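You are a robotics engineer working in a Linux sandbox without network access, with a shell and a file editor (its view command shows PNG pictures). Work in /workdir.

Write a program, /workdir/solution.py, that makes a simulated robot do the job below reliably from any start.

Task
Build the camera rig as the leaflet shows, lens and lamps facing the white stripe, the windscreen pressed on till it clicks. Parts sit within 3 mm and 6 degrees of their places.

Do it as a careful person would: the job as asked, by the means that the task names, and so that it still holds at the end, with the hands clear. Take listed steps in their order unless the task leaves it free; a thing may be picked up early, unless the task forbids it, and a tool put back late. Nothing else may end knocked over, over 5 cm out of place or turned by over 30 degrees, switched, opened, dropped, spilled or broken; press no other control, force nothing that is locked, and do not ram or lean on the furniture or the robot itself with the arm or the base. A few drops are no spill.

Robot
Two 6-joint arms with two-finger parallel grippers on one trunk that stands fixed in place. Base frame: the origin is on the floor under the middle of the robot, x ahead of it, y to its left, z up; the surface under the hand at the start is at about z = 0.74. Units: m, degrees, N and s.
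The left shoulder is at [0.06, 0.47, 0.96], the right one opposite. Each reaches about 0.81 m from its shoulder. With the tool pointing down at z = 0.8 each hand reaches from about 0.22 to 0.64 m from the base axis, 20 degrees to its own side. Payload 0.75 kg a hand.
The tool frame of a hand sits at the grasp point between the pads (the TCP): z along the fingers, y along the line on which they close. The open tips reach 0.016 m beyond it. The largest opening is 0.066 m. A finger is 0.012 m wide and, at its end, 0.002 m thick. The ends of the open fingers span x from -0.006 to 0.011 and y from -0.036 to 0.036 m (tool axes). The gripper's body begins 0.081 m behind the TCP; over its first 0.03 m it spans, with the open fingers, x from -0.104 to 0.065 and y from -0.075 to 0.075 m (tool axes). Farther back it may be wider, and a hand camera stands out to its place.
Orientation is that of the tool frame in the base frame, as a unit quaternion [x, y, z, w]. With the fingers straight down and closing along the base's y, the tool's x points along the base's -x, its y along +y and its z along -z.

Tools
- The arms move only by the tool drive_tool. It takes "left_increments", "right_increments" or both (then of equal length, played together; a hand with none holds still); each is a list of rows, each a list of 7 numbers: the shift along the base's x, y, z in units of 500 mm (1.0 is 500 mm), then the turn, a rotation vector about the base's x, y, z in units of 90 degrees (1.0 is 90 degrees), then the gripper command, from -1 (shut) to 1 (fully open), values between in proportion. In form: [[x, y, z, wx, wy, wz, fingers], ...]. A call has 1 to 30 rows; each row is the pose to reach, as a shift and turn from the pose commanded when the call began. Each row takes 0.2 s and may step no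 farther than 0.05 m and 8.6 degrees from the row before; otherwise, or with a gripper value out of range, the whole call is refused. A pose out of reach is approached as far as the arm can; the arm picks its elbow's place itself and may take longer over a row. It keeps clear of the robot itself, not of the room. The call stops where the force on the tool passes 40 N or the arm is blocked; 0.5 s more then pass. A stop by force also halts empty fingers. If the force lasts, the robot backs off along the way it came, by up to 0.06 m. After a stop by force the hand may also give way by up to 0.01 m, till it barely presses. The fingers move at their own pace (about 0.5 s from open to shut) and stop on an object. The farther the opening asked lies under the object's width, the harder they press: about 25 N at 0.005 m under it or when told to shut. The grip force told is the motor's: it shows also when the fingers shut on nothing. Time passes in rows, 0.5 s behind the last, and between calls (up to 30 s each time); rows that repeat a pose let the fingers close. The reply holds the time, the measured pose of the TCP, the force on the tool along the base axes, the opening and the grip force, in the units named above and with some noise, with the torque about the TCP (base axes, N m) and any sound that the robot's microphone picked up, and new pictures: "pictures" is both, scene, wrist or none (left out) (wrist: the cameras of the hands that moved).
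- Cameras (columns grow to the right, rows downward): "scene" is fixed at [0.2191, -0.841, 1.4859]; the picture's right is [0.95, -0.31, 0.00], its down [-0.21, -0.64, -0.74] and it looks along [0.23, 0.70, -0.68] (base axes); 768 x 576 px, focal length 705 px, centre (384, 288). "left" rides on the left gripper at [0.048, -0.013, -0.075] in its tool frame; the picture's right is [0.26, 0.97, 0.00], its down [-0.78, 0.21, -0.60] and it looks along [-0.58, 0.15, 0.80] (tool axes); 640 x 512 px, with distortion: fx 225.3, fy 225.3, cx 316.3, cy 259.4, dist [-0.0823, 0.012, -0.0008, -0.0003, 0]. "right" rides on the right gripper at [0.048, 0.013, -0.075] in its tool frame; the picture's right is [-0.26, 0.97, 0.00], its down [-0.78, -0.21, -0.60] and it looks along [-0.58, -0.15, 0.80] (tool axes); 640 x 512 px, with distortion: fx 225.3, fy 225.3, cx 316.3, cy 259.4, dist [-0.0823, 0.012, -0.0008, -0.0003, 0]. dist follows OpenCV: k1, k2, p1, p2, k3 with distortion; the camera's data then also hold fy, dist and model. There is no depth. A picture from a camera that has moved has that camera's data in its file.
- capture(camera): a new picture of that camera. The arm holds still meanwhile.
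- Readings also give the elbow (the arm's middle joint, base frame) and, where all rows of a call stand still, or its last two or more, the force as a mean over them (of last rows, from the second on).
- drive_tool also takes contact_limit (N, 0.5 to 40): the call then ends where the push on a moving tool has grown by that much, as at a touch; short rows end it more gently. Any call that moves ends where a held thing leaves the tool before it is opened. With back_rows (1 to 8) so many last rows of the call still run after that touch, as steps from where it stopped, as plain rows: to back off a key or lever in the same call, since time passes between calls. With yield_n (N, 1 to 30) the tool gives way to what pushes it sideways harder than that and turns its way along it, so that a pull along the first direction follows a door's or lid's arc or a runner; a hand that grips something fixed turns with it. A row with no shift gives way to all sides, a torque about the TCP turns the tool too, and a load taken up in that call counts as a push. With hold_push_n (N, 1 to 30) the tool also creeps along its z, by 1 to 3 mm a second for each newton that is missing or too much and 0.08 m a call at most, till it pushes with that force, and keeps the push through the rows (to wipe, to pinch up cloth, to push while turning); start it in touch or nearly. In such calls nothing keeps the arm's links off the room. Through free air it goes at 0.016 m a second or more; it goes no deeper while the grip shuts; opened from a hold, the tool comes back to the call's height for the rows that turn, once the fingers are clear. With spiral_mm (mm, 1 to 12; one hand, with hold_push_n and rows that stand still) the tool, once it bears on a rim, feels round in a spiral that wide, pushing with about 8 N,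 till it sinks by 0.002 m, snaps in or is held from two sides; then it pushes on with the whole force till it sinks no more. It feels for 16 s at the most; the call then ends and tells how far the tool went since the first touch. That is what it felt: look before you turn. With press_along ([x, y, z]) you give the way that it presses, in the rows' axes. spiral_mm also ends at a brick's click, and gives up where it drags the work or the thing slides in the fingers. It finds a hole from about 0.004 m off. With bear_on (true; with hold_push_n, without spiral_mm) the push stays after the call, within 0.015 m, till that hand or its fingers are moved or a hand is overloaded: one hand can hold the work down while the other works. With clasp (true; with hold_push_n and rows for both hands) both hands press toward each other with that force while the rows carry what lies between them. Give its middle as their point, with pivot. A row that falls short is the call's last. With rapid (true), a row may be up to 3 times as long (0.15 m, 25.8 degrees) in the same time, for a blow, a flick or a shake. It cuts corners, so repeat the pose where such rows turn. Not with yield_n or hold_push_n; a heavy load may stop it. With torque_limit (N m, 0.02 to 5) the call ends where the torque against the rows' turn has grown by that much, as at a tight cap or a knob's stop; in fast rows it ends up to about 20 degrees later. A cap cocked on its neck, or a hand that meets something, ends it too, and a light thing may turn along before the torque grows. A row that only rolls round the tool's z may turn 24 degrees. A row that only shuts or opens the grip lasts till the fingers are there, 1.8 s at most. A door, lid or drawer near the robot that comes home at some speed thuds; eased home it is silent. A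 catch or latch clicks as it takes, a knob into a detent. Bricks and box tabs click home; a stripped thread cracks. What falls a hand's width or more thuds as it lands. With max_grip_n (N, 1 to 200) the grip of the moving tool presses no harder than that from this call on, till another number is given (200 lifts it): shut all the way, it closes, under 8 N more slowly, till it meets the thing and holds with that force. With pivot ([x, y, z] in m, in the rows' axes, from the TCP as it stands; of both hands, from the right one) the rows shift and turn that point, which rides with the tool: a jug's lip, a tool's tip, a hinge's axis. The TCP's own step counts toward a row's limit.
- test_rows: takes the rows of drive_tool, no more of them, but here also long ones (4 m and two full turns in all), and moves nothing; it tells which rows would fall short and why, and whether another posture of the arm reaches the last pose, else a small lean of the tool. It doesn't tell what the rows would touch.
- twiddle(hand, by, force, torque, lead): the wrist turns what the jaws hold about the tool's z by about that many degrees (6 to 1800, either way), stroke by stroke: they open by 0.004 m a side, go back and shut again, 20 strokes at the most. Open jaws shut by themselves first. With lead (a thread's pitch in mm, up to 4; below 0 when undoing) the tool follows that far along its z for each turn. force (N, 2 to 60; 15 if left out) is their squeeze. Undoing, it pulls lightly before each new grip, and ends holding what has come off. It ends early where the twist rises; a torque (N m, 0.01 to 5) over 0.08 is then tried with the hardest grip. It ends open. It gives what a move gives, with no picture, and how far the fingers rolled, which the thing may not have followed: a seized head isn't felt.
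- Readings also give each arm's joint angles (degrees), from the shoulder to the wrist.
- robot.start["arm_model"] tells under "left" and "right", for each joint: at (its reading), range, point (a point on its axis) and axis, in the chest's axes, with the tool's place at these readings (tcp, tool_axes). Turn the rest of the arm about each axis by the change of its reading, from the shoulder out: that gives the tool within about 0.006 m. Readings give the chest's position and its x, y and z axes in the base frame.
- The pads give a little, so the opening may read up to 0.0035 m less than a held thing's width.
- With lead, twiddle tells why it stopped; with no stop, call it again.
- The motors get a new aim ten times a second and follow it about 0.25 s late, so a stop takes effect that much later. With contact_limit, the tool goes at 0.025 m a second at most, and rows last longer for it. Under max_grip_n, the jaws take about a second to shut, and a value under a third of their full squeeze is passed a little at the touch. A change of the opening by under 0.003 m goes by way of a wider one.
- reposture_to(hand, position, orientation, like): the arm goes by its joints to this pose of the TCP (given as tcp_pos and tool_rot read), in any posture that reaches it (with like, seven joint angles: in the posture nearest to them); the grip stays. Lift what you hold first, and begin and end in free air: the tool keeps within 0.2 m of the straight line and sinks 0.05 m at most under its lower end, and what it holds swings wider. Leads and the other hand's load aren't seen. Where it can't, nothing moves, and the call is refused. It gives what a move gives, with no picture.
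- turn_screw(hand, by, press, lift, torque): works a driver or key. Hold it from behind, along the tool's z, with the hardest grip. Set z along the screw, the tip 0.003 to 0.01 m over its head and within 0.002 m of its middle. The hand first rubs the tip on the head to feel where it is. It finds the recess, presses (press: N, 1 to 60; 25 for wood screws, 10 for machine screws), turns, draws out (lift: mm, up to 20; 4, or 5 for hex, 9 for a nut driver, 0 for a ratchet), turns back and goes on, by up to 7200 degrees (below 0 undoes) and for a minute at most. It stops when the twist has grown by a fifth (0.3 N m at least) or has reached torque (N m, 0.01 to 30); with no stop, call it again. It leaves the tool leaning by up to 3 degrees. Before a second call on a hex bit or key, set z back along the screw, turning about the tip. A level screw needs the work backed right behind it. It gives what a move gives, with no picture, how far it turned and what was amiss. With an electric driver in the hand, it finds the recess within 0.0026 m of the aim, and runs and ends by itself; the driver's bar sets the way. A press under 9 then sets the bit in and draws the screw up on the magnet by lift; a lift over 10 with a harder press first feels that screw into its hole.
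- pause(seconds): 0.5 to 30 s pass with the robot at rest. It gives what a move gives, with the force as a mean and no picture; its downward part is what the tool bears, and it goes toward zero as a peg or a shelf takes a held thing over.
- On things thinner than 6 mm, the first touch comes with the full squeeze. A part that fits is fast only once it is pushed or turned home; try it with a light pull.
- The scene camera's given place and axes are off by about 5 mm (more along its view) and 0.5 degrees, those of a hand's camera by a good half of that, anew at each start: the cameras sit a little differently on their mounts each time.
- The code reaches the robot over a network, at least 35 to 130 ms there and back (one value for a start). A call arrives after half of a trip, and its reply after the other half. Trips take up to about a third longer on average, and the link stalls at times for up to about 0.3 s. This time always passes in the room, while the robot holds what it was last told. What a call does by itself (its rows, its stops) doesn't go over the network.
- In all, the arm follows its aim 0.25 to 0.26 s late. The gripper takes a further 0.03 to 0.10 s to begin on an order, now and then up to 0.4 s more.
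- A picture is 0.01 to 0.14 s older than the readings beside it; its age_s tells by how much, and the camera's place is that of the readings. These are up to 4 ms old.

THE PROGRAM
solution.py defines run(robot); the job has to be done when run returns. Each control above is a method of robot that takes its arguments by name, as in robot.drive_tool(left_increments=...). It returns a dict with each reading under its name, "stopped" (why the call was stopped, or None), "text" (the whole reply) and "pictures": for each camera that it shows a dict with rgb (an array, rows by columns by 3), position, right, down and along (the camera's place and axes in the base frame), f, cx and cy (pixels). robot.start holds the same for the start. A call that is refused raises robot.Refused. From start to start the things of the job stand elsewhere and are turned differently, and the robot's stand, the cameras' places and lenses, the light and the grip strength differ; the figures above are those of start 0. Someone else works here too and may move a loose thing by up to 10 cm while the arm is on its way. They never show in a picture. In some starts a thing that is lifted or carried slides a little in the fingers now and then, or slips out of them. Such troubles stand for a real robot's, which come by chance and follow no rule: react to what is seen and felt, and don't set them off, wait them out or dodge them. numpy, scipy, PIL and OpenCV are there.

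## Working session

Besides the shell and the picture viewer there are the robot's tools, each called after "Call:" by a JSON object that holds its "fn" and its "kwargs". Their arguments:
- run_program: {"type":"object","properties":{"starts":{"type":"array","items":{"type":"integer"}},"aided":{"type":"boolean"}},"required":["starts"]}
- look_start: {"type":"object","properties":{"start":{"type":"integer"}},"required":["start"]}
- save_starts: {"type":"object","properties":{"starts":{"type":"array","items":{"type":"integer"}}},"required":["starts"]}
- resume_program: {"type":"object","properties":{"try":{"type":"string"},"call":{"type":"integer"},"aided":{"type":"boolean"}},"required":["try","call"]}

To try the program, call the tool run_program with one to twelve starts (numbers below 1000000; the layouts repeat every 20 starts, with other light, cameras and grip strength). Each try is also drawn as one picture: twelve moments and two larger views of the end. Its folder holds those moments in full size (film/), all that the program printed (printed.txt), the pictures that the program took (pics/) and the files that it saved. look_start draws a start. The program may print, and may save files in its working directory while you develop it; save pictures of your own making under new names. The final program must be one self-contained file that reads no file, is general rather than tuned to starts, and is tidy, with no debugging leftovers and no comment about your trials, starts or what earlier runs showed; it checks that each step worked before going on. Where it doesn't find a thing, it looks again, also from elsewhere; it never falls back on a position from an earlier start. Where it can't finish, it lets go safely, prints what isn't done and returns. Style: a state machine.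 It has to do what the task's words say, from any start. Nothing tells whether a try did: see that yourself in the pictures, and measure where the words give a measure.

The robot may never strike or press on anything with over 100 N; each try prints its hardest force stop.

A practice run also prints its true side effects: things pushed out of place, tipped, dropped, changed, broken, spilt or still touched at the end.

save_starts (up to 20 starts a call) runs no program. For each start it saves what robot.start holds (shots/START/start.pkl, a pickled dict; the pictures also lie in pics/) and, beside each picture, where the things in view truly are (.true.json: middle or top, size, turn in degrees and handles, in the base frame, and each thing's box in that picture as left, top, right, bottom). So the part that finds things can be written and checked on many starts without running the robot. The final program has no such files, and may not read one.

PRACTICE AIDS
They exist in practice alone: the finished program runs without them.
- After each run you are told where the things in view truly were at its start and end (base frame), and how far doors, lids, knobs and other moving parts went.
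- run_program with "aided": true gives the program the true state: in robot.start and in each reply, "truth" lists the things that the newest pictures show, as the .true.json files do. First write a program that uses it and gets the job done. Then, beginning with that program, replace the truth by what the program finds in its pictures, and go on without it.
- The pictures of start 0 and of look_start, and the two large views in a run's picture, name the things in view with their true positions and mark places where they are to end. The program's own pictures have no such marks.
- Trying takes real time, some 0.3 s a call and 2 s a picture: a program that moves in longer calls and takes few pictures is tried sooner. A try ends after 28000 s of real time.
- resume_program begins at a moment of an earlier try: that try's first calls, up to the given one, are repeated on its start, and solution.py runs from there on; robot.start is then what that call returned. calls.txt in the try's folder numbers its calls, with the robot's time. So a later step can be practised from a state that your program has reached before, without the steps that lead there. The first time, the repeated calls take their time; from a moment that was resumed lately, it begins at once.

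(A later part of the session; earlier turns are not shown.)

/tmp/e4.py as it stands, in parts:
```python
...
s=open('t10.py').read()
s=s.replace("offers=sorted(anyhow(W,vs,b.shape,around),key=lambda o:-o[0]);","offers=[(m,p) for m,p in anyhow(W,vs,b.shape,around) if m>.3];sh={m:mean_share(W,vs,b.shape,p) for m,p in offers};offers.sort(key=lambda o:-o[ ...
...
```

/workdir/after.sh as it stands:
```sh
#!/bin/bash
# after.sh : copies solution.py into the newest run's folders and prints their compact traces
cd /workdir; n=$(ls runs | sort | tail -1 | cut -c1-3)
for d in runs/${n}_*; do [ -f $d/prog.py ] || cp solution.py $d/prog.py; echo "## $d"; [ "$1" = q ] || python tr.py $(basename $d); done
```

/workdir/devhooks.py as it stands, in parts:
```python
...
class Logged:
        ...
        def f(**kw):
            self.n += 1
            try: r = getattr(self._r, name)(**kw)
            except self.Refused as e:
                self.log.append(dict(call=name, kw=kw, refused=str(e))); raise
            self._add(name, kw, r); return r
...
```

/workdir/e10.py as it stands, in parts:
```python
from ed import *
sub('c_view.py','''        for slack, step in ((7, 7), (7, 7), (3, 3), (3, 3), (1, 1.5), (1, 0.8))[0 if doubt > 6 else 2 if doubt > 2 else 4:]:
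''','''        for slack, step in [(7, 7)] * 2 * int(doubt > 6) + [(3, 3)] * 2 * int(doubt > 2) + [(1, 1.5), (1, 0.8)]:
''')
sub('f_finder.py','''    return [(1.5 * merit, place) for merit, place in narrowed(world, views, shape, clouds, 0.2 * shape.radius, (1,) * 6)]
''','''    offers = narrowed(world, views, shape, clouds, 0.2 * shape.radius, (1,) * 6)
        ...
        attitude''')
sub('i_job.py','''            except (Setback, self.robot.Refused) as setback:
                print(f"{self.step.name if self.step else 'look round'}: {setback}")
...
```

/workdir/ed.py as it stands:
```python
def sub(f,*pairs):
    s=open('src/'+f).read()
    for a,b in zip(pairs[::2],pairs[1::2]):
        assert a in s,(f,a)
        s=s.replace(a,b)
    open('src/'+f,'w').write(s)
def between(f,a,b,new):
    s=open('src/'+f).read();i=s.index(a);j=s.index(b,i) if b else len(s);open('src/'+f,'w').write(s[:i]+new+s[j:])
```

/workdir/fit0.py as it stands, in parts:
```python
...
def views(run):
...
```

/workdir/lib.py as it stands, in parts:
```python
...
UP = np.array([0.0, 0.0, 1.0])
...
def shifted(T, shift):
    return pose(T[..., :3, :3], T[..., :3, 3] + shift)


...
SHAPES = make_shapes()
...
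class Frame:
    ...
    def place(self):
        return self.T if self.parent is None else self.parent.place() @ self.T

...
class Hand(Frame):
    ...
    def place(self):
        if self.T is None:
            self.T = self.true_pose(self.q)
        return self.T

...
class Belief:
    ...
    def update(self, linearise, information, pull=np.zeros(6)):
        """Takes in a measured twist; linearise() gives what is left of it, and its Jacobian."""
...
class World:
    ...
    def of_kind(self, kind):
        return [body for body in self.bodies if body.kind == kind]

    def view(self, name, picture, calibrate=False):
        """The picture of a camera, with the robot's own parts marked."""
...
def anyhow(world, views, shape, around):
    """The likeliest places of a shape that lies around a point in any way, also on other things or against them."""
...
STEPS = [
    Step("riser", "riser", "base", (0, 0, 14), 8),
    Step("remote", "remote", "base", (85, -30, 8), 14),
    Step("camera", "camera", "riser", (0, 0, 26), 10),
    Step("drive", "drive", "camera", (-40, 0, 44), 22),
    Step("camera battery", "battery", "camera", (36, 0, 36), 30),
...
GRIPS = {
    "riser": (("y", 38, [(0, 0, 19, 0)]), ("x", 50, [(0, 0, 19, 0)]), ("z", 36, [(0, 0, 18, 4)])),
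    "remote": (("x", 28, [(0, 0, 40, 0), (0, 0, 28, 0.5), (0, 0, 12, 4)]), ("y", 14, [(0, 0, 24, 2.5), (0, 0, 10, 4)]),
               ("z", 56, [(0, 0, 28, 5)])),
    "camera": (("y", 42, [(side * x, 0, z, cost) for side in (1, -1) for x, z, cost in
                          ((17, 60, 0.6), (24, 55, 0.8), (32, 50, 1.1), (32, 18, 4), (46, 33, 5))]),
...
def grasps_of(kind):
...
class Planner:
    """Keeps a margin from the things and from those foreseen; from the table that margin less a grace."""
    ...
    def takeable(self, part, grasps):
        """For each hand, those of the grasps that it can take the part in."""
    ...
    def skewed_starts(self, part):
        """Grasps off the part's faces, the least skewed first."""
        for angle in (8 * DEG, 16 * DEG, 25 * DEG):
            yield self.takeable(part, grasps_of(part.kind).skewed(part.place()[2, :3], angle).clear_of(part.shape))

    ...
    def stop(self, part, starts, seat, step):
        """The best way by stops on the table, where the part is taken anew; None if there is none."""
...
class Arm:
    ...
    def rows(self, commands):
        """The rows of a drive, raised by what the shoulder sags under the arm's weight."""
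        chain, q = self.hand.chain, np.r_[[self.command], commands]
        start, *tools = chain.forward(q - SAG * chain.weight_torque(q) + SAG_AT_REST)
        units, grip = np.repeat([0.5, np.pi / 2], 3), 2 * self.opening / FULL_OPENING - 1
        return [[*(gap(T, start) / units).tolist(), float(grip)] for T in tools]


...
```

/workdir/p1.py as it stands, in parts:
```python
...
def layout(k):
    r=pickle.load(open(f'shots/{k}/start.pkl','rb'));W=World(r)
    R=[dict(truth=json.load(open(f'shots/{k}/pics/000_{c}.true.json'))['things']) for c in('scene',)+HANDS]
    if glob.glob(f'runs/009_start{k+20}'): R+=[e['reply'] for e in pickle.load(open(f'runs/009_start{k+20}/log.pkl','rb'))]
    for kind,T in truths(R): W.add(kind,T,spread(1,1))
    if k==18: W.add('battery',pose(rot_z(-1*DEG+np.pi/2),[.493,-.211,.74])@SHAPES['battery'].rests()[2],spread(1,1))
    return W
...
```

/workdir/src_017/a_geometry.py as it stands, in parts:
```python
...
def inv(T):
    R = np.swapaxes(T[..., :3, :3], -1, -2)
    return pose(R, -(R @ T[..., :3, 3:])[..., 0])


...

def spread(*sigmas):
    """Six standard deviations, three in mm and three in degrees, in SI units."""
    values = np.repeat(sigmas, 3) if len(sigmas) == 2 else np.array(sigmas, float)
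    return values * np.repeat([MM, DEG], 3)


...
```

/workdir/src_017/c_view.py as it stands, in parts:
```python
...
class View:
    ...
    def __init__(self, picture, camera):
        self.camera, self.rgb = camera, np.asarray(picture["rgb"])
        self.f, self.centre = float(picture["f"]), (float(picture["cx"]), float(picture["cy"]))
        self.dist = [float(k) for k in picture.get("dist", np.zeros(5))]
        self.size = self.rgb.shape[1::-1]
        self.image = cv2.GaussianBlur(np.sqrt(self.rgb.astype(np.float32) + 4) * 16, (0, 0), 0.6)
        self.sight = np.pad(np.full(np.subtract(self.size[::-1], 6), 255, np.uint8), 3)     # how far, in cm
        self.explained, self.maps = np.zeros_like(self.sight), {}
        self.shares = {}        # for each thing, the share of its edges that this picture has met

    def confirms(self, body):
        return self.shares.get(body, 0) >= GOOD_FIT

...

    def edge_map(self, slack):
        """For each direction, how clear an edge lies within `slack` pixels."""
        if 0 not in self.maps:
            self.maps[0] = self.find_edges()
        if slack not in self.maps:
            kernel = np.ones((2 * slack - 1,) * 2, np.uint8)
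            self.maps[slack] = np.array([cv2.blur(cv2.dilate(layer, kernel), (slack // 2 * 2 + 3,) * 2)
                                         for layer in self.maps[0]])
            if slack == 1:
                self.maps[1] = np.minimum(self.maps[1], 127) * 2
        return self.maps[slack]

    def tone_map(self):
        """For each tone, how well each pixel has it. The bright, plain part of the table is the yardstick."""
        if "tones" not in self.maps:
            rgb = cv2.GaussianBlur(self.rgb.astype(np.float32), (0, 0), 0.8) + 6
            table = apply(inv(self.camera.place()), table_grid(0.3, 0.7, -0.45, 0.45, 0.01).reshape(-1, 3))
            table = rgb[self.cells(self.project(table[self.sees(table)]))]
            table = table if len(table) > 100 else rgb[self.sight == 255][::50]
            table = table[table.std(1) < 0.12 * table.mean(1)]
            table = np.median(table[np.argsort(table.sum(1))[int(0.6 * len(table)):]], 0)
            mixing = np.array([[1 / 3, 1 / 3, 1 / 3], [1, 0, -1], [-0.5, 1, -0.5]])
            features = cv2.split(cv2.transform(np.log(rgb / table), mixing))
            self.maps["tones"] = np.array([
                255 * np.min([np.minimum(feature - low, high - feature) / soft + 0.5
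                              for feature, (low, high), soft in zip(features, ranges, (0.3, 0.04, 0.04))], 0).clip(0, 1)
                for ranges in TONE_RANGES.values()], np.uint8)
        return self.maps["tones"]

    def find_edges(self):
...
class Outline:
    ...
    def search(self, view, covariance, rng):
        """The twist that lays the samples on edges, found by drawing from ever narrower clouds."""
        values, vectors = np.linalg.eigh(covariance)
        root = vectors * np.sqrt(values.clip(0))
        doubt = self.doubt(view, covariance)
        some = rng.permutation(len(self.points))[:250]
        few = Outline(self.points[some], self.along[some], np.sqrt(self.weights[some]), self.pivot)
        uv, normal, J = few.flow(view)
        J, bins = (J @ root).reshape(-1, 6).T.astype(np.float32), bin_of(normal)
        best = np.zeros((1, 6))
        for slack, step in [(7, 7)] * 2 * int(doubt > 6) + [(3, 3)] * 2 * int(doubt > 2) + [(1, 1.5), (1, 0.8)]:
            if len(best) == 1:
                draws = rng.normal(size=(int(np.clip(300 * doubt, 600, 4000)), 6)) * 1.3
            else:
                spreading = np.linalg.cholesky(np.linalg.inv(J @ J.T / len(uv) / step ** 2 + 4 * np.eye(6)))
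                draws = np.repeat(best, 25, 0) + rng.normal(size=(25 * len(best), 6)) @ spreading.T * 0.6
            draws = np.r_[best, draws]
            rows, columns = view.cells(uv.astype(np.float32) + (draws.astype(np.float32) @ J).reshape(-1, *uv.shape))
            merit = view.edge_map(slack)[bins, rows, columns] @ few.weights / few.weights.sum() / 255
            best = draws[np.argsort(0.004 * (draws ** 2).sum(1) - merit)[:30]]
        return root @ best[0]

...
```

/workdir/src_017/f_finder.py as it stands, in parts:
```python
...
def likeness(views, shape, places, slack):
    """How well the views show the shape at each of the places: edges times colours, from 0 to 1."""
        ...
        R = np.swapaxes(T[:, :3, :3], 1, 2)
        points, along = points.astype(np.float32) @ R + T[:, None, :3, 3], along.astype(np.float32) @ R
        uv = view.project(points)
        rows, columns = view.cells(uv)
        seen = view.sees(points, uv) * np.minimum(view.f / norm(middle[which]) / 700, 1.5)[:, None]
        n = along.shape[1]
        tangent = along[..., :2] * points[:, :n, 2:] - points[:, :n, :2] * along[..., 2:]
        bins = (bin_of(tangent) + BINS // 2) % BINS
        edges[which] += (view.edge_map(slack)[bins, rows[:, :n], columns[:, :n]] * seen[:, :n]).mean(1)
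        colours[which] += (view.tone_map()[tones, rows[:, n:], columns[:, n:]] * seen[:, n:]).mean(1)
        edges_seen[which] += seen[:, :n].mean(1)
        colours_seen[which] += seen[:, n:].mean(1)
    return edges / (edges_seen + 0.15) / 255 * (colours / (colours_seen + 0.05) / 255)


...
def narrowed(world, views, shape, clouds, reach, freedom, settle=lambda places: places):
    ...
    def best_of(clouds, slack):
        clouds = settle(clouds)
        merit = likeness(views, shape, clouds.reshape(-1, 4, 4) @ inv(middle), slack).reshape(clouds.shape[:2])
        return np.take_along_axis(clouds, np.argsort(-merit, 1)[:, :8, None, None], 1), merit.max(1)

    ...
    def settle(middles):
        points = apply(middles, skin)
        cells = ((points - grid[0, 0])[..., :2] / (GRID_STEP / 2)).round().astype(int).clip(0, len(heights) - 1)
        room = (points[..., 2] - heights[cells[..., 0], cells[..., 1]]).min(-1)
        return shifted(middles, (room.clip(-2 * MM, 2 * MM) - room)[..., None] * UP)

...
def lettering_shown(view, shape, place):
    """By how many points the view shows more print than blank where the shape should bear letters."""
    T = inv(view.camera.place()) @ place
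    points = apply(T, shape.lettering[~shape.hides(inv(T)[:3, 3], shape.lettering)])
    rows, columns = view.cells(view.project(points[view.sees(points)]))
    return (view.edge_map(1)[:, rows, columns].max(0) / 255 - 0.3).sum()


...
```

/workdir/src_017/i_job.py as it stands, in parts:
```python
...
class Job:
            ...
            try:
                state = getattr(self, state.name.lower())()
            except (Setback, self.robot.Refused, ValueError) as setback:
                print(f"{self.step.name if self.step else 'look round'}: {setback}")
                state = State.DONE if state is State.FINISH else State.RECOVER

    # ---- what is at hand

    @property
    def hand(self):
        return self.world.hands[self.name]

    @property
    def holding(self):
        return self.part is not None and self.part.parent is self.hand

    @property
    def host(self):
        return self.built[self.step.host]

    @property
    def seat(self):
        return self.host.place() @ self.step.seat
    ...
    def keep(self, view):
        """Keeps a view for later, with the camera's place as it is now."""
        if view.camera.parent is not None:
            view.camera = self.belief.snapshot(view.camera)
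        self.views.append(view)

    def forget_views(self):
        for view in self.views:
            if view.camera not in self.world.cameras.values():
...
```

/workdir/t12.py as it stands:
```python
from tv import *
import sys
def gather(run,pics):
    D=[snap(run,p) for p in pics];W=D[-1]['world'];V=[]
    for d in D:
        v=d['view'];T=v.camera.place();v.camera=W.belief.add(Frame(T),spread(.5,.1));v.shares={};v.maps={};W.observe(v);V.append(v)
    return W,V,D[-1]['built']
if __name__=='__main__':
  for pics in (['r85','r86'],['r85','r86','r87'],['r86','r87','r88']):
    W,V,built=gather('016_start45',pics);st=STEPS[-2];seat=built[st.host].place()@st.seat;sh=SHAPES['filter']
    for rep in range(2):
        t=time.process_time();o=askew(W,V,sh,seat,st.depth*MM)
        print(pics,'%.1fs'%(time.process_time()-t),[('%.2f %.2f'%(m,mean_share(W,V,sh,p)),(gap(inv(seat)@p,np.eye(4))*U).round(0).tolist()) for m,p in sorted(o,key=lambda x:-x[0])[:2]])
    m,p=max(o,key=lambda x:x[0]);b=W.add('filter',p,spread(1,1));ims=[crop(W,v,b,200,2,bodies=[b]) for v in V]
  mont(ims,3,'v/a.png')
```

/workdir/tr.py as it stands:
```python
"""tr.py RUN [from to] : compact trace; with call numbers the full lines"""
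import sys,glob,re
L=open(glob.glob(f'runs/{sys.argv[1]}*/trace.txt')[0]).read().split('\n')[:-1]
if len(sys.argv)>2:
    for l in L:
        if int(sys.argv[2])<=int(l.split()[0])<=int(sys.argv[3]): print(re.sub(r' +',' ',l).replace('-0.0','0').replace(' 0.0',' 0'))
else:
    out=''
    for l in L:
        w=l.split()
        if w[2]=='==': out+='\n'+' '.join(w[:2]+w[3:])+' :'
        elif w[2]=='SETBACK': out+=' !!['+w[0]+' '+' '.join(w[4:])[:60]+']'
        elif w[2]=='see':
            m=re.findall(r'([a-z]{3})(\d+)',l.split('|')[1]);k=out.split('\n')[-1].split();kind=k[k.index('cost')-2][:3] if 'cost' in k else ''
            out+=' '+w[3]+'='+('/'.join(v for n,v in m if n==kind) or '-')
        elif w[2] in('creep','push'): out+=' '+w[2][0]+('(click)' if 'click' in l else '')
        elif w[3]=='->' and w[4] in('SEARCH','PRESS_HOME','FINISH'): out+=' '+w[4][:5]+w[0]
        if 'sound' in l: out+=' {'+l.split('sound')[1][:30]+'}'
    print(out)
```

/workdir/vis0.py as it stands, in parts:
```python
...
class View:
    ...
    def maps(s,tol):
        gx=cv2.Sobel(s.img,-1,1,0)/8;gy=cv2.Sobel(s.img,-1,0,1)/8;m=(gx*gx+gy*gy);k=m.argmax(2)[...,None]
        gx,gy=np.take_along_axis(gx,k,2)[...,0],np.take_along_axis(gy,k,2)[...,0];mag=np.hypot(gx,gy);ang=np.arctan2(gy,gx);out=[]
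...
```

Call:
{"fn": "run_program", "kwargs": {"starts": [104,106,108,109,110,111,112,114,115,116,117,119], "aided": true}}

```text
start 104: the program ran to its end; ended at 1147 s after 374 calls; force stops 0; side effects: none; picture: runs/017_start104/film.png
truly, at the start (base frame, m): rig base middle [0.446, -0.052, 0.751], turned -93.0 degrees; camera riser middle [0.308, 0.082, 0.758], turned -11.0 degrees; video camera middle [0.289, -0.134, 0.773], turned -99.0 degrees; blue battery middle [0.271, -0.005, 0.764], turned -103.0 degrees; memory drive middle [0.352, -0.275, 0.768], turned -91.0 degrees; microphone holder middle [0.584, -0.146, 0.757], turned -112.0 degrees; pencil microphone middle [0.424, 0.457, 0.772], turned 62.0 degrees; shutter remote middle [0.514, -0.352, 0.768], turned 153.0 degrees; lamp pole middle [0.439, 0.218, 0.788], turned -92.0 degrees; panel lamp middle [0.584, 0.004, 0.777], turned -87.0 degrees; amber filter middle [0.441, 0.308, 0.781], turned -92.0 degrees; blue battery middle [0.522, 0.218, 0.764], turned -1.0 degrees; lamp pole middle [0.422, -0.285, 0.788], turned -91.0 degrees; panel lamp middle [0.703, -0.267, 0.777], turned 152.0 degrees; amber filter middle [0.421, -0.375, 0.781], turned -91.0 degrees; blue battery middle [0.287, -0.462, 0.764], turned 79.0 degrees
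truly, at the end (base frame, m): rig base middle [0.446, -0.052, 0.751], turned -93.0 degrees; camera riser middle [0.445, -0.053, 0.772], turned -93.0 degrees; video camera middle [0.43, -0.053, 0.813], turned -92.0 degrees; blue battery middle [0.444, -0.089, 0.84], turned -92.0 degrees; memory drive middle [0.446, -0.013, 0.846], turned -92.0 degrees; microphone holder middle [0.445, -0.05, 0.853], turned -92.0 degrees; pencil microphone middle [0.445, -0.05, 0.885], turned -88.0 degrees; shutter remote middle [0.411, -0.135, 0.776], turned 87.0 degrees; lamp pole middle [0.452, 0.082, 0.788], turned -93.0 degrees; panel lamp middle [0.439, -0.187, 0.853], turned -92.0 degrees; amber filter middle [0.44, 0.082, 0.877], turned -92.0 degrees; blue battery middle [0.457, 0.082, 0.884], turned -92.0 degrees; lamp pole middle [0.439, -0.187, 0.788], turned -93.0 degrees; panel lamp middle [0.452, 0.082, 0.853], turned -92.0 degrees; amber filter middle [0.427, -0.187, 0.877], turned -92.0 degrees; blue battery middle [0.444, -0.187, 0.884], turned 88.0 degrees
left lamp: stopped in row 8 (left hand): the held thing left the tool; the commanded pose is now the measured one
The rig is built.
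clock 1146 calls 374 real 2504 cpu 218 {'riser': 0, 'remote': 0, 'camera': 0, 'drive': 0, 'camera battery': 0, 'holder': 0, 'microphone': 0, 'windscreen': 0, 'left pole': 0, 'right pole': 0, 'left lamp': 3, 'right lamp': 3, 'left battery': 0, 'right battery': 0, 'left filter': 0, 'right filter': 0}

start 106: the program did not end by itself; ended at 17 s after 6 calls; force stops 0; side effects: none; picture: runs/017_start106/film.png
truly, at the start (base frame, m): rig base middle [0.506, 0.005, 0.751], turned -83.0 degrees; camera riser middle [0.341, 0.121, 0.758], turned 59.0 degrees; video camera middle [0.308, -0.045, 0.773], turned -159.0 degrees; blue battery middle [0.514, 0.449, 0.764], turned 176.0 degrees; memory drive middle [0.286, -0.209, 0.768], turned -97.0 degrees; microphone holder middle [0.238, -0.141, 0.757], turned 7.0 degrees; pencil microphone middle [0.254, 0.157, 0.772], turned -80.0 degrees; shutter remote middle [0.702, -0.293, 0.768], turned -142.0 degrees; lamp pole middle [0.395, 0.246, 0.788], turned -86.0 degrees; panel lamp middle [0.564, 0.288, 0.777], turned 162.0 degrees; amber filter middle [0.387, 0.335, 0.781], turned -86.0 degrees; blue battery middle [0.464, 0.334, 0.764], turned -27.0 degrees; lamp pole middle [0.355, -0.225, 0.788], turned -97.0 degrees; panel lamp middle [0.467, -0.282, 0.777], turned -5.0 degrees; amber filter middle [0.345, -0.314, 0.781], turned -97.0 degrees; green windscreen middle [0.718, -0.2, 0.76], turned -84.0 degrees
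truly, at the end (base frame, m): rig base middle [0.506, 0.005, 0.751], turned -83.0 degrees; camera riser middle [0.341, 0.121, 0.758], turned 59.0 degrees; video camera middle [0.308, -0.045, 0.773], turned -159.0 degrees; blue battery middle [0.514, 0.449, 0.764], turned 176.0 degrees; memory drive middle [0.286, -0.209, 0.768], turned -97.0 degrees; microphone holder middle [0.238, -0.141, 0.757], turned 7.0 degrees; pencil microphone middle [0.254, 0.157, 0.772], turned -80.0 degrees; shutter remote middle [0.702, -0.293, 0.768], turned -142.0 degrees; lamp pole middle [0.395, 0.246, 0.788], turned -86.0 degrees; panel lamp middle [0.564, 0.288, 0.777], turned 162.0 degrees; amber filter middle [0.387, 0.335, 0.781], turned -86.0 degrees; blue battery middle [0.464, 0.334, 0.764], turned -27.0 degrees; lamp pole middle [0.355, -0.225, 0.788], turned -97.0 degrees; panel lamp middle [0.467, -0.282, 0.777], turned -5.0 degrees; green windscreen middle [0.718, -0.2, 0.76], turned -84.0 degrees; leaflet middle [0.773, 0.09, 0.873], turned -102.0 degrees

start 108: the simulator could not run this start; take another

start 109: the program ran to its end; ended at 1105 s after 390 calls; force stops 0; side effects: none; picture: runs/017_start109/film.png
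truly, at the start (base frame, m): rig base middle [0.482, 0.005, 0.751], turned -90.0 degrees; camera riser middle [0.335, 0.195, 0.758], turned -97.0 degrees; video camera middle [0.28, -0.029, 0.773], turned -84.0 degrees; blue battery middle [0.249, 0.166, 0.764], turned -148.0 degrees; memory drive middle [0.339, -0.235, 0.768], turned -88.0 degrees; microphone holder middle [0.249, -0.42, 0.757], turned 4.0 degrees; pencil microphone middle [0.534, 0.361, 0.772], turned -29.0 degrees; shutter remote middle [0.257, -0.248, 0.768], turned -13.0 degrees; lamp pole middle [0.44, 0.294, 0.788], turned -89.0 degrees; panel lamp middle [0.555, 0.245, 0.777], turned -63.0 degrees; amber filter middle [0.438, 0.384, 0.781], turned -89.0 degrees; blue battery middle [0.4, 0.215, 0.764], turned -80.0 degrees; lamp pole middle [0.41, -0.241, 0.788], turned -88.0 degrees; panel lamp middle [0.553, -0.322, 0.777], turned 82.0 degrees; amber filter middle [0.414, -0.331, 0.781], turned -88.0 degrees; blue battery middle [0.381, -0.452, 0.764], turned 59.0 degrees
truly, at the end (base frame, m): rig base middle [0.482, 0.005, 0.751], turned -90.0 degrees; camera riser middle [0.482, 0.005, 0.772], turned -89.0 degrees; video camera middle [0.467, 0.004, 0.813], turned -88.0 degrees; blue battery middle [0.489, -0.13, 0.884], turned 90.0 degrees; memory drive middle [0.481, 0.044, 0.846], turned 92.0 degrees; microphone holder middle [0.483, 0.008, 0.853], turned 2.0 degrees; pencil microphone middle [0.483, 0.008, 0.885], turned -84.0 degrees; shutter remote middle [0.453, -0.081, 0.776], turned -90.0 degrees; lamp pole middle [0.482, 0.14, 0.788], turned -90.0 degrees; panel lamp middle [0.482, 0.14, 0.853], turned -90.0 degrees; amber filter middle [0.47, 0.14, 0.877], turned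 -90.0 degrees; blue battery middle [0.488, 0.14, 0.884], turned -90.0 degrees; lamp pole middle [0.483, -0.13, 0.788], turned -90.0 degrees; panel lamp middle [0.483, -0.13, 0.853], turned -90.0 degrees; amber filter middle [0.472, -0.13, 0.877], turned -90.0 degrees; blue battery middle [0.484, -0.031, 0.84], turned -88.0 degrees
camera: the fingers missed the part
drive: the part won't go in
The rig is built.
clock 1104 calls 390 real 2432 cpu 180 {'riser': 0, 'remote': 0, 'camera': 1, 'drive': 3, 'camera battery': 0, 'holder': 0, 'microphone': 0, 'windscreen': 0, 'left pole': 0, 'right pole': 0, 'left lamp': 0, 'right lamp': 0, 'left battery': 0, 'right battery': 2, 'left filter': 0, 'right filter': 0}

start 110: the simulator could not run this start; take another

start 111: the simulator could not run this start; take another

start 112: the program ran to its end; ended at 976 s after 321 calls; force stops 0; side effects: none; picture: runs/017_start112/film.png
truly, at the start (base frame, m): rig base middle [0.536, -0.008, 0.751], turned -86.0 degrees; camera riser middle [0.32, 0.146, 0.758], turned 161.0 degrees; video camera middle [0.36, -0.022, 0.773], turned 1.0 degrees; blue battery middle [0.295, 0.256, 0.764], turned -114.0 degrees; memory drive middle [0.356, -0.269, 0.768], turned -91.0 degrees; microphone holder middle [0.401, 0.08, 0.757], turned -167.0 degrees; pencil microphone middle [0.641, 0.2, 0.772], turned -48.0 degrees; shutter remote middle [0.398, -0.454, 0.768], turned 148.0 degrees; lamp pole middle [0.437, 0.243, 0.788], turned -100.0 degrees; panel lamp middle [0.613, 0.322, 0.777], turned 82.0 degrees; amber filter middle [0.452, 0.332, 0.781], turned -100.0 degrees; blue battery middle [0.594, 0.237, 0.764], turned -158.0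 degrees; lamp pole middle [0.426, -0.278, 0.788], turned -91.0 degrees; panel lamp middle [0.609, -0.431, 0.777], turned 54.0 degrees; amber filter middle [0.425, -0.368, 0.781], turned -91.0 degrees; blue battery middle [0.375, -0.162, 0.764], turned -132.0 degrees
truly, at the end (base frame, m): rig base middle [0.536, -0.008, 0.751], turned -86.0 degrees; camera riser middle [0.536, -0.008, 0.772], turned 94.0 degrees; video camera middle [0.521, -0.008, 0.813], turned -87.0 degrees; blue battery middle [0.55, -0.142, 0.884], turned 94.0 degrees; memory drive middle [0.534, 0.032, 0.846], turned -87.0 degrees; microphone holder middle [0.536, -0.004, 0.853], turned 93.0 degrees; pencil microphone middle [0.537, -0.004, 0.885], turned -99.0 degrees; shutter remote middle [0.512, -0.095, 0.776], turned 94.0 degrees; lamp pole middle [0.527, 0.126, 0.788], turned -86.0 degrees; panel lamp middle [0.527, 0.126, 0.853], turned -87.0 degrees; amber filter middle [0.515, 0.125, 0.877], turned -87.0 degrees; blue battery middle [0.532, 0.127, 0.884], turned -88.0 degrees; lamp pole middle [0.545, -0.143, 0.788], turned -86.0 degrees; panel lamp middle [0.545, -0.142, 0.853], turned -86.0 degrees; amber filter middle [0.533, -0.143, 0.877], turned -86.0 degrees; blue battery middle [0.538, -0.043, 0.84], turned -87.0 degrees
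The rig is built.
clock 975 calls 321 real 2171 cpu 175 {'riser': 0, 'remote': 0, 'camera': 0, 'drive': 0, 'camera battery': 0, 'holder': 0, 'microphone': 0, 'windscreen': 0, 'left pole': 0, 'right pole': 0, 'left lamp': 0, 'right lamp': 0, 'left battery': 0, 'right battery': 1, 'left filter': 0, 'right filter': 0}

start 114: the program ran to its end; ended at 899 s after 302 calls; force stops 0; side effects: none; picture: runs/017_start114/film.png
truly, at the start (base frame, m): rig base middle [0.456, 0.036, 0.751], turned -91.0 degrees; camera riser middle [0.252, 0.173, 0.758], turned -112.0 degrees; video camera middle [0.27, 0.013, 0.773], turned 62.0 degrees; blue battery middle [0.46, 0.35, 0.764], turned -136.0 degrees; memory drive middle [0.242, -0.123, 0.768], turned -94.0 degrees; microphone holder middle [0.351, 0.15, 0.757], turned -45.0 degrees; pencil microphone middle [0.374, 0.254, 0.772], turned -4.0 degrees; shutter remote middle [0.309, -0.384, 0.768], turned 72.0 degrees; lamp pole middle [0.355, 0.344, 0.788], turned -91.0 degrees; panel lamp middle [0.454, 0.294, 0.777], turned 7.0 degrees; amber filter middle [0.355, 0.434, 0.781], turned -91.0 degrees; blue battery middle [0.432, 0.392, 0.764], turned 10.0 degrees; lamp pole middle [0.311, -0.137, 0.788], turned -94.0 degrees; panel lamp middle [0.423, -0.434, 0.777], turned -176.0 degrees; amber filter middle [0.305, -0.226, 0.781], turned -94.0 degrees; blue battery middle [0.529, -0.228, 0.764], turned 114.0 degrees
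truly, at the end (base frame, m): rig base middle [0.457, 0.036, 0.751], turned -91.0 degrees; camera riser middle [0.457, 0.036, 0.772], turned -91.0 degrees; video camera middle [0.442, 0.037, 0.813], turned -92.0 degrees; blue battery middle [0.465, 0.171, 0.884], turned -89.0 degrees; memory drive middle [0.459, 0.076, 0.846], turned -92.0 degrees; microphone holder middle [0.457, 0.039, 0.853], turned -92.0 degrees; pencil microphone middle [0.457, 0.039, 0.885], turned -54.0 degrees; shutter remote middle [0.424, -0.048, 0.776], turned 88.0 degrees; lamp pole middle [0.46, 0.171, 0.788], turned -1.0 degrees; panel lamp middle [0.46, 0.171, 0.853], turned -89.0 degrees; amber filter middle [0.449, 0.17, 0.877], turned -89.0 degrees; lamp pole middle [0.453, -0.099, 0.788], turned -91.0 degrees; panel lamp middle [0.453, -0.099, 0.853], turned -91.0 degrees; amber filter middle [0.442, -0.098, 0.877], turned -91.0 degrees; blue battery middle [0.456, 0.0, 0.84], turned 88.0 degrees; green windscreen middle [0.457, 0.039, 0.913], turned -104.0 degrees
The rig is built.
clock 898 calls 302 real 2098 cpu 162 {'riser': 0, 'remote': 0, 'camera': 0, 'drive': 0, 'camera battery': 0, 'holder': 0, 'microphone': 0, 'windscreen': 0, 'left pole': 0, 'right pole': 0, 'left lamp': 0, 'right lamp': 0, 'left battery': 0, 'right battery': 1, 'left filter': 0, 'right filter': 0}

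start 115: the simulator could not run this start; take another

start 116: the program ran to its end; ended at 962 s after 323 calls; force stops 0; side effects: none; picture: runs/017_start116/film.png
truly, at the start (base frame, m): rig base middle [0.533, -0.054, 0.751], turned -89.0 degrees; camera riser middle [0.254, 0.026, 0.758], turned -89.0 degrees; video camera middle [0.371, -0.113, 0.773], turned -166.0 degrees; blue battery middle [0.366, 0.053, 0.764], turned -152.0 degrees; memory drive middle [0.325, -0.282, 0.768], turned -90.0 degrees; microphone holder middle [0.355, -0.018, 0.757], turned -144.0 degrees; pencil microphone middle [0.32, 0.038, 0.772], turned 13.0 degrees; shutter remote middle [0.249, -0.171, 0.768], turned -155.0 degrees; lamp pole middle [0.39, 0.223, 0.788], turned -98.0 degrees; panel lamp middle [0.573, 0.251, 0.777], turned -114.0 degrees; amber filter middle [0.401, 0.312, 0.781], turned -98.0 degrees; blue battery middle [0.317, 0.126, 0.764], turned -22.0 degrees; lamp pole middle [0.395, -0.29, 0.788], turned -90.0 degrees; panel lamp middle [0.457, -0.492, 0.777], turned 166.0 degrees; amber filter middle [0.396, -0.38, 0.781], turned -90.0 degrees; blue battery middle [0.536, -0.262, 0.764], turned -149.0 degrees
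truly, at the end (base frame, m): rig base middle [0.533, -0.054, 0.751], turned -89.0 degrees; camera riser middle [0.533, -0.054, 0.772], turned -89.0 degrees; video camera middle [0.518, -0.055, 0.813], turned -88.0 degrees; blue battery middle [0.541, -0.189, 0.884], turned -88.0 degrees; memory drive middle [0.532, -0.015, 0.846], turned -88.0 degrees; microphone holder middle [0.533, -0.052, 0.853], turned -178.0 degrees; pencil microphone middle [0.533, -0.052, 0.885], turned 21.0 degrees; shutter remote middle [0.505, -0.14, 0.776], turned 91.0 degrees; lamp pole middle [0.53, 0.081, 0.788], turned 2.0 degrees; panel lamp middle [0.53, 0.081, 0.853], turned -88.0 degrees; amber filter middle [0.518, 0.081, 0.877], turned -88.0 degrees; blue battery middle [0.535, 0.081, 0.884], turned 92.0 degrees; lamp pole middle [0.536, -0.189, 0.788], turned -88.0 degrees; panel lamp middle [0.536, -0.189, 0.853], turned -88.0 degrees; amber filter middle [0.524, -0.189, 0.877], turned -88.0 degrees; blue battery middle [0.535, -0.091, 0.84], turned -89.0 degrees
The rig is built.
clock 962 calls 323 real 2116 cpu 170 {'riser': 2, 'remote': 0, 'camera': 0, 'drive': 2, 'camera battery': 0, 'holder': 0, 'microphone': 0, 'windscreen': 0, 'left pole': 0, 'right pole': 0, 'left lamp': 0, 'right lamp': 0, 'left battery': 0, 'right battery': 0, 'left filter': 0, 'right filter': 0}

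start 117: the simulator could not run this start; take another

start 119: the program ran to its end; ended at 998 s after 337 calls; force stops 0; side effects: none; picture: runs/017_start119/film.png
truly, at the start (base frame, m): rig base middle [0.52, 0.0, 0.751], turned -90.0 degrees; camera riser middle [0.42, -0.014, 0.758], turned -84.0 degrees; video camera middle [0.345, -0.029, 0.773], turned -94.0 degrees; blue battery middle [0.451, 0.244, 0.764], turned 136.0 degrees; memory drive middle [0.37, -0.22, 0.768], turned -89.0 degrees; microphone holder middle [0.501, -0.226, 0.757], turned -87.0 degrees; pencil microphone middle [0.398, 0.119, 0.772], turned 80.0 degrees; shutter remote middle [0.619, -0.064, 0.768], turned -83.0 degrees; lamp pole middle [0.402, 0.244, 0.788], turned -108.0 degrees; panel lamp middle [0.679, 0.393, 0.777], turned 25.0 degrees; amber filter middle [0.429, 0.33, 0.781], turned -108.0 degrees; blue battery middle [0.352, 0.069, 0.764], turned -6.0 degrees; lamp pole middle [0.44, -0.227, 0.788], turned -89.0 degrees; panel lamp middle [0.612, -0.346, 0.777], turned 27.0 degrees; amber filter middle [0.442, -0.317, 0.781], turned -89.0 degrees; blue battery middle [0.282, -0.052, 0.764], turned 89.0 degrees
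truly, at the end (base frame, m): rig base middle [0.52, 0.0, 0.751], turned -90.0 degrees; camera riser middle [0.52, 0.0, 0.772], turned -90.0 degrees; video camera middle [0.505, 0.0, 0.813], turned -89.0 degrees; blue battery middle [0.525, -0.134, 0.884], turned -89.0 degrees; memory drive middle [0.52, 0.04, 0.846], turned 91.0 degrees; microphone holder middle [0.52, 0.003, 0.853], turned 91.0 degrees; pencil microphone middle [0.521, 0.004, 0.885], turned 133.0 degrees; shutter remote middle [0.49, -0.085, 0.776], turned -90.0 degrees; lamp pole middle [0.52, 0.135, 0.788], turned -90.0 degrees; panel lamp middle [0.52, 0.135, 0.853], turned -91.0 degrees; amber filter middle [0.508, 0.135, 0.877], turned -91.0 degrees; blue battery middle [0.521, -0.036, 0.84], turned -89.0 degrees; lamp pole middle [0.52, -0.135, 0.788], turned -90.0 degrees; panel lamp middle [0.52, -0.135, 0.853], turned -89.0 degrees; amber filter middle [0.508, -0.135, 0.877], turned -89.0 degrees; blue battery middle [0.525, 0.135, 0.884], turned 90.0 degrees
The rig is built.
clock 997 calls 337 real 2210 cpu 176 {'riser': 1, 'remote': 0, 'camera': 0, 'drive': 0, 'camera battery': 0, 'holder': 0, 'microphone': 0, 'windscreen': 0, 'left pole': 0, 'right pole': 0, 'left lamp': 0, 'right lamp': 0, 'left battery': 0, 'right battery': 1, 'left filter': 0, 'right filter': 0}
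```

```bash
cd /workdir; ./after.sh q; ls -la runs/017_start106 runs/017_start106/pics | head -50; cat runs/017_start106/printed.txt; cat runs/017_start106/calls.txt | cut -c1-200; free -m; nproc; ls runs | grep 017; dmesg 2>/dev/null | tail -5
```

```text
## runs/017_start104
## runs/017_start106
## runs/017_start108
## runs/017_start109
## runs/017_start110
## runs/017_start111
## runs/017_start112
## runs/017_start114
## runs/017_start115
## runs/017_start116
## runs/017_start117
## runs/017_start119
runs/017_start106:
total 1208
drwxr-xr-x  4 agent agent   4096 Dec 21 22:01 .
drwxr-xr-x 48 agent agent   4096 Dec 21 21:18 ..
-rw-r--r--  1 agent agent    114 Jan  1  1970 calls.txt
drwxr-xr-x  2 agent agent   4096 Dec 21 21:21 film
-rw-r--r--  1 agent agent 942124 Jan  1  1970 film.png
drwxr-xr-x  2 agent agent   4096 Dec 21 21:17 pics
-rw-r--r--  1 agent agent      0 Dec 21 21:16 printed.txt
-rw-r--r--  1 agent agent 134334 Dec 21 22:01 prog.py
-rw-r--r--  1 agent agent 134334 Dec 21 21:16 solution.py

runs/017_start106/pics:
total 5740
drwxr-xr-x 2 agent agent   4096 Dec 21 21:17 .
drwxr-xr-x 4 agent agent   4096 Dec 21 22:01 ..
-rw-r--r-- 1 agent agent    274 Jan  1  1970 000_left.json
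-rw-r--r-- 1 agent agent 395916 Jan  1  1970 000_left.png
-rw-r--r-- 1 agent agent    279 Jan  1  1970 000_right.json
-rw-r--r-- 1 agent agent 394258 Jan  1  1970 000_right.png
-rw-r--r-- 1 agent agent    199 Jan  1  1970 000_scene.json
-rw-r--r-- 1 agent agent 587845 Jan  1  1970 000_scene.png
-rw-r--r-- 1 agent agent    277 Jan  1  1970 001_left.json
-rw-r--r-- 1 agent agent 381150 Jan  1  1970 001_left.png
-rw-r--r-- 1 agent agent    278 Jan  1  1970 001_right.json
-rw-r--r-- 1 agent agent 370615 Jan  1  1970 001_right.png
-rw-r--r-- 1 agent agent    199 Jan  1  1970 003_scene.json
-rw-r--r-- 1 agent agent 565305 Jan  1  1970 003_scene.png
-rw-r--r-- 1 agent agent    276 Jan  1  1970 004_left.json
-rw-r--r-- 1 agent agent 393565 Jan  1  1970 004_left.png
-rw-r--r-- 1 agent agent    280 Jan  1  1970 004_right.json
-rw-r--r-- 1 agent agent 402516 Jan  1  1970 004_right.png
-rw-r--r-- 1 agent agent    275 Jan  1  1970 005_left.json
-rw-r--r-- 1 agent agent 377757 Jan  1  1970 005_left.png
-rw-r--r-- 1 agent agent    278 Jan  1  1970 005_right.json
-rw-r--r-- 1 agent agent 392397 Jan  1  1970 005_right.png
-rw-r--r-- 1 agent agent    279 Jan  1  1970 007_left.json
-rw-r--r-- 1 agent agent 388978 Jan  1  1970 007_left.png
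-rw-r--r-- 1 agent agent    276 Jan  1  1970 007_right.json
-rw-r--r-- 1 agent agent 382372 Jan  1  1970 007_right.png
-rw-r--r-- 1 agent agent    277 Jan  1  1970 008_left.json
-rw-r--r-- 1 agent agent 383045 Jan  1  1970 008_left.png
-rw-r--r-- 1 agent agent    278 Jan  1  1970 008_right.json
-rw-r--r-- 1 agent agent 364232 Jan  1  1970 008_right.png
1 5.7 s drive_tool
2 6.3 s capture
3 9.0 s drive_tool
4 12.1 s drive_tool
5 14.6 s drive_tool
6 17.0 s drive_tool
               total        used        free      shared  buff/cache   available
Mem:            3987         417        2988          13         841        3569
Swap:              0           0           0
2
017_start104
017_start106
017_start108
017_start109
017_start110
017_start111
017_start112
017_start114
017_start115
017_start116
017_start117
017_start119
```

```bash
cd /workdir && export OMP_NUM_THREADS=1 OPENBLAS_NUM_THREADS=1; grep -n "edge_map\|\.image\|\.maps" src/*.py | cut -c1-170; cat > e11.py <<'E'
from ed import *
sub('c_view.py','''        self.image = cv2.GaussianBlur(np.sqrt(self.rgb.astype(np.float32) + 4) * 16, (0, 0), 0.6)
''','','''    def confirms(self, body):''','''    @property
    @functools.lru_cache(2)
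    def image(self):
        """The picture with its grain made alike in light and dark parts."""
        return cv2.GaussianBlur(cv2.LUT(self.rgb, np.sqrt(np.arange(256, dtype=np.float32) + 4) * 16), (0, 0), 0.6)

    def confirms(self, body):''','np.asarray(picture["rgb"])','np.ascontiguousarray(picture["rgb"], np.uint8)',
'''            merit = view.edge_map(slack)[bins, rows, columns] @ few.weights / few.weights.sum() / 255
''','''            merit = view.edges_near(slack, bins, rows, columns) @ few.weights / few.weights.sum() / 255
''')
between('c_view.py','    def edge_map(self','    def tone_map','''    def edges_near(self, slack, bins, rows, columns):
        """How clear an edge of a direction lies within `slack` (1, 3 or 7) pixels of a cell."""
        def smeared(layer, reach):
            layer = cv2.blur(cv2.dilate(layer, np.ones((2 * reach - 1,) * 2)), (reach + 2,) * 2)
            if reach == 1:
                return np.minimum(layer, 127) * 2
            return cv2.resize(layer, None, fx=2 / (reach + 1), fy=2 / (reach + 1), interpolation=cv2.INTER_AREA)

        if slack not in self.maps:
            layers = self.find_edges()
            self.maps.update({reach: np.array([smeared(layer, reach) for layer in layers]) for reach in (1, 3, 7)})
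        cell = (slack + 1) // 2
        return self.maps[slack][bins, rows // cell, columns // cell]

''')
sub('f_finder.py','view.edge_map(slack)[bins, rows[:, :n], columns[:, :n]]','view.edges_near(slack, bins, rows[:, :n], columns[:, :n])',
'view.edge_map(1)[:, rows, columns].max(0)','view.edges_near(1, slice(None), rows, columns).max(0)',
'''        clouds = settle(clouds)
        merit = likeness(views, shape, clouds.reshape(-1, 4, 4) @ inv(middle), slack).reshape(clouds.shape[:2])
''','''        batches = [settle(batch) for batch in in_batches(clouds.reshape(-1, 4, 4))]
        merit = np.concatenate([likeness(views, shape, batch @ inv(middle), slack) for batch in batches])
        clouds, merit = np.concatenate(batches).reshape(clouds.shape), merit.reshape(clouds.shape[:2])
''')
sub('a_geometry.py','''def spread(''','''def in_batches(array, size=1000):
    """The rows of an array in pieces, so that work on them takes little memory."""
    return np.array_split(array, len(array) // size + 1)


def spread(''')
sub('i_job.py','''        self.views.append(view)
''','''        self.views.append(view)
        if self.step and len(self.views) > 3:
            self.views[-4].maps.clear()
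''')
E
python e11.py; python build.py;  python mem.py 017_start114; cat t9.py
```

```text
src/c_view.py:37:        self.image = cv2.GaussianBlur(np.sqrt(self.rgb.astype(np.float32) + 4) * 16, (0, 0), 0.6)
src/c_view.py:39:        self.explained, self.maps = np.zeros_like(self.sight), {}
src/c_view.py:89:        profile = sum(cv2.remap(self.image, grid, None, cv2.INTER_CUBIC, borderMode=cv2.BORDER_REPLICATE)
src/c_view.py:100:    def edge_map(self, slack):
src/c_view.py:102:        if 0 not in self.maps:
src/c_view.py:103:            self.maps[0] = self.find_edges()
src/c_view.py:104:        if slack not in self.maps:
src/c_view.py:106:            self.maps[slack] = np.array([cv2.blur(cv2.dilate(layer, kernel), (slack // 2 * 2 + 3,) * 2)
src/c_view.py:107:                                         for layer in self.maps[0]])
src/c_view.py:109:                self.maps[1] = np.minimum(self.maps[1], 127) * 2
src/c_view.py:110:        return self.maps[slack]
src/c_view.py:114:        if "tones" not in self.maps:
src/c_view.py:123:            self.maps["tones"] = np.array([
src/c_view.py:127:        return self.maps["tones"]
src/c_view.py:130:        gx, gy = (cv2.Sobel(self.image, -1, i, 1 - i, scale=1 / 8) for i in (1, 0))
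src/c_view.py:184:            merit = view.edge_map(slack)[bins, rows, columns] @ few.weights / few.weights.sum() / 255
src/e_world.py:93:        view.maps.clear()
src/f_finder.py:33:        edges[which] += (view.edge_map(slack)[bins, rows[:, :n], columns[:, :n]] * seen[:, :n]).mean(1)
src/f_finder.py:146:    detail = norm(view.image - cv2.GaussianBlur(view.image, (0, 0), 1.3))
src/f_finder.py:235:    return (view.edge_map(1)[:, rows, columns].max(0) / 255 - 0.3).sum()
loaded (94, 94)
on_table (106, 126) (138, 143)
find_base (106, 126) (138, 143)
on_table (198, 198) (250, 250)
find (198, 198) (250, 250)
on_table (252, 252) (278, 278)
find (252, 252) (278, 278)
on_table (278, 278) (285, 285)
find (278, 278) (285, 285)
find (285, 285) (285, 300)
take_stock (198, 198) (285, 300)
survey (285, 300) 17.310691917 {}
choose (295, 322) 28.259986702000003
from tv import *
import sys
def survey(s,use=None):
    R=replies(f'009_start{s}');W=World(R[0]);V=[];t=time.process_time()
    for i,r in enumerate(R):
        W.read(r)
        for c in HANDS+('scene',):
            if c not in r['pictures']: continue
            v=W.view(c,r['pictures'][c],i<3);v.name=c
            if c in HANDS: v.camera=W.belief.snapshot(v.camera)
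            if not W.bodies and c in HANDS:
                find_base(W,v)
                if W.bodies: first=(i,c)
            V.append(v);W.observe(v)
    t1=time.process_time();take_stock(W,V);miss=W.lacking();return W,V,R,miss,first,t1-t,time.process_time()-t1
if __name__=='__main__':
  for s in sys.argv[1:]:
    W,V,R,miss,first,t0,t1=survey(s);B=truths(R);out=[];E=[]
    Tb=[T for k,T in B if k=='base'][0];G=Tb@inv(W.of_kind('base')[0].place())
    for b in W.bodies:
        m=[gap(G@b.place(),T)*U for k,T in B if k==b.kind and norm((G@b.place())[:2,3]-T[:2,3])<.02]
        if not m: out.append(b.kind+str(b.place()[:3,3].round(2)));continue
        g=m[0];p=360/(b.shape.symmetry or 360000);g[5]=(g[5]+p/2)%p-p/2;E.append(np.abs(g))
        if abs(g[5])>4: out.append(f'{b.kind} yaw {g[5]:.0f}')
    print(s,first,'%.0f+%.0fs'%(t0,t1),'missing',miss,'base off',(gap(W.of_kind('base')[0].place(),Tb)*U).round(1)[[0,1,5]],'max err',np.max(E,0).round(1),*out,flush=True)
```

```bash
cd /workdir && export OMP_NUM_THREADS=1 OPENBLAS_NUM_THREADS=1; (python t9.py 20 21 23 25 27 29 31 33 36 38 > /tmp/t9.txt 2>&1 &) ; sleep 2; cat > mem2.py <<'E'
from p5 import *
from t12 import gather
import tracemalloc
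def peak(name,f):
    tracemalloc.start();t=time.process_time();f();print(name,tracemalloc.get_traced_memory()[1]>>20,'MB %.1fs'%(time.process_time()-t),flush=True);tracemalloc.stop()
W,V,built=gather('016_start45',['r85','r86','r87'])
for k in('filter','camera','microphone'): peak('anyhow '+k,lambda:anyhow(W,V,SHAPES[k],np.array([.45,-.1,.74])))
from p1 import layout
W=layout(3);P=Planner(W);base=W.of_kind('base')[0]
for k in GRIPS:
    if not W.of_kind(k): continue
    p=W.of_kind(k)[0];st=[s for s in STEPS if s.kind==k][0];seat=shifted(base.place(),.15*UP)
    peak(k+' grasps',lambda:grasps_of(k));peak(k+' stop',lambda:P.stop(p,P.takeable(p,grasps_of(k)),seat,st));peak(k+' skew',lambda:next(P.skewed_starts(p)))
E
python mem2.py 2>&1 | tr '\n' ';'; sleep 100; cat /tmp/t9.txt
```

```text
anyhow filter 60 MB 4.3s;anyhow camera 28 MB 5.7s;anyhow microphone 27 MB 3.8s;riser grasps 7 MB 0.2s;riser stop 28 MB 2.2s;riser skew 14 MB 0.4s;remote grasps 13 MB 0.2s;remote stop 51 MB 4.0s;remote skew 26 MB 0.9s;camera grasps 37 MB 0.7s;camera stop 4 MB 2.8s;camera skew 19 MB 0.5s;drive grasps 11 MB 0.3s;drive stop 53 MB 4.0s;drive skew 23 MB 0.7s;battery grasps 15 MB 0.3s;battery stop 46 MB 5.1s;battery skew 30 MB 1.0s;holder grasps 4 MB 0.1s;holder stop 48 MB 4.7s;holder skew 8 MB 0.4s;microphone grasps 9 MB 0.2s;microphone stop 105 MB 15.2s;microphone skew 152 MB 4.1s;windscreen grasps 2 MB 0.1s;windscreen stop 105 MB 11.8s;windscreen skew 45 MB 1.3s;pole grasps 9 MB 0.1s;pole stop 53 MB 4.5s;pole skew 42 MB 1.3s;lamp grasps 22 MB 0.5s;lamp stop 13 MB 3.3s;lamp skew 31 MB 0.5s;filter grasps 31 MB 0.6s;filter stop 20 MB 5.8s;filter skew 41 MB 1.0s;20 (0, 'right') 4+14s missing {} base off [ 0.3  1.5 -0.1] max err [1.6 1.7 0.7 0.6 2.1 0.8] leaflet[ 0.84 -0.03  0.74]
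21 (0, 'right') 4+17s missing {} base off [ 3.4  0.  -0.1] max err [1.3 1.8 1.  1.1 1.8 0.8] leaflet[0.75 0.01 0.74]
23 (0, 'left') 4+15s missing {} base off [ 3.2 -0.4  0.3] max err [1.8 1.5 0.5 0.5 1.7 0.8] leaflet[0.69 0.   0.74]
25 (0, 'left') 3+17s missing {} base off [-3.   2.4  0. ] max err [1.9 1.6 0.6 0.4 2.  1.1] leaflet[ 0.73 -0.    0.74]
27 (0, 'left') 3+16s missing {} base off [-1.  -2.3 -0.4] max err [1.6 1.2 0.7 0.5 1.7 0.8] leaflet[0.78 0.1  0.74]
29 (0, 'left') 3+15s missing {} base off [ 7.9 -0.9 -0.2] max err [2.6 1.5 0.7 0.5 1.5 1. ] leaflet[ 0.79 -0.06  0.74]
31 (0, 'right') 5+15s missing {} base off [ 2.4 -0.9  0.4] max err [3.4 2.3 0.8 0.5 2.1 1.1] leaflet[ 0.76 -0.07  0.74]
33 (0, 'left') 3+15s missing {} base off [-2.3  2.9  0.4] max err [2.9 2.5 1.  0.6 2.4 1.3] leaflet[0.76 0.03 0.74]
36 (0, 'right') 4+19s missing {} base off [ 9.2 -1.5  0.6] max err [3.3 2.5 0.8 0.6 2.1 1.1] leaflet[0.77 0.03 0.74]
```

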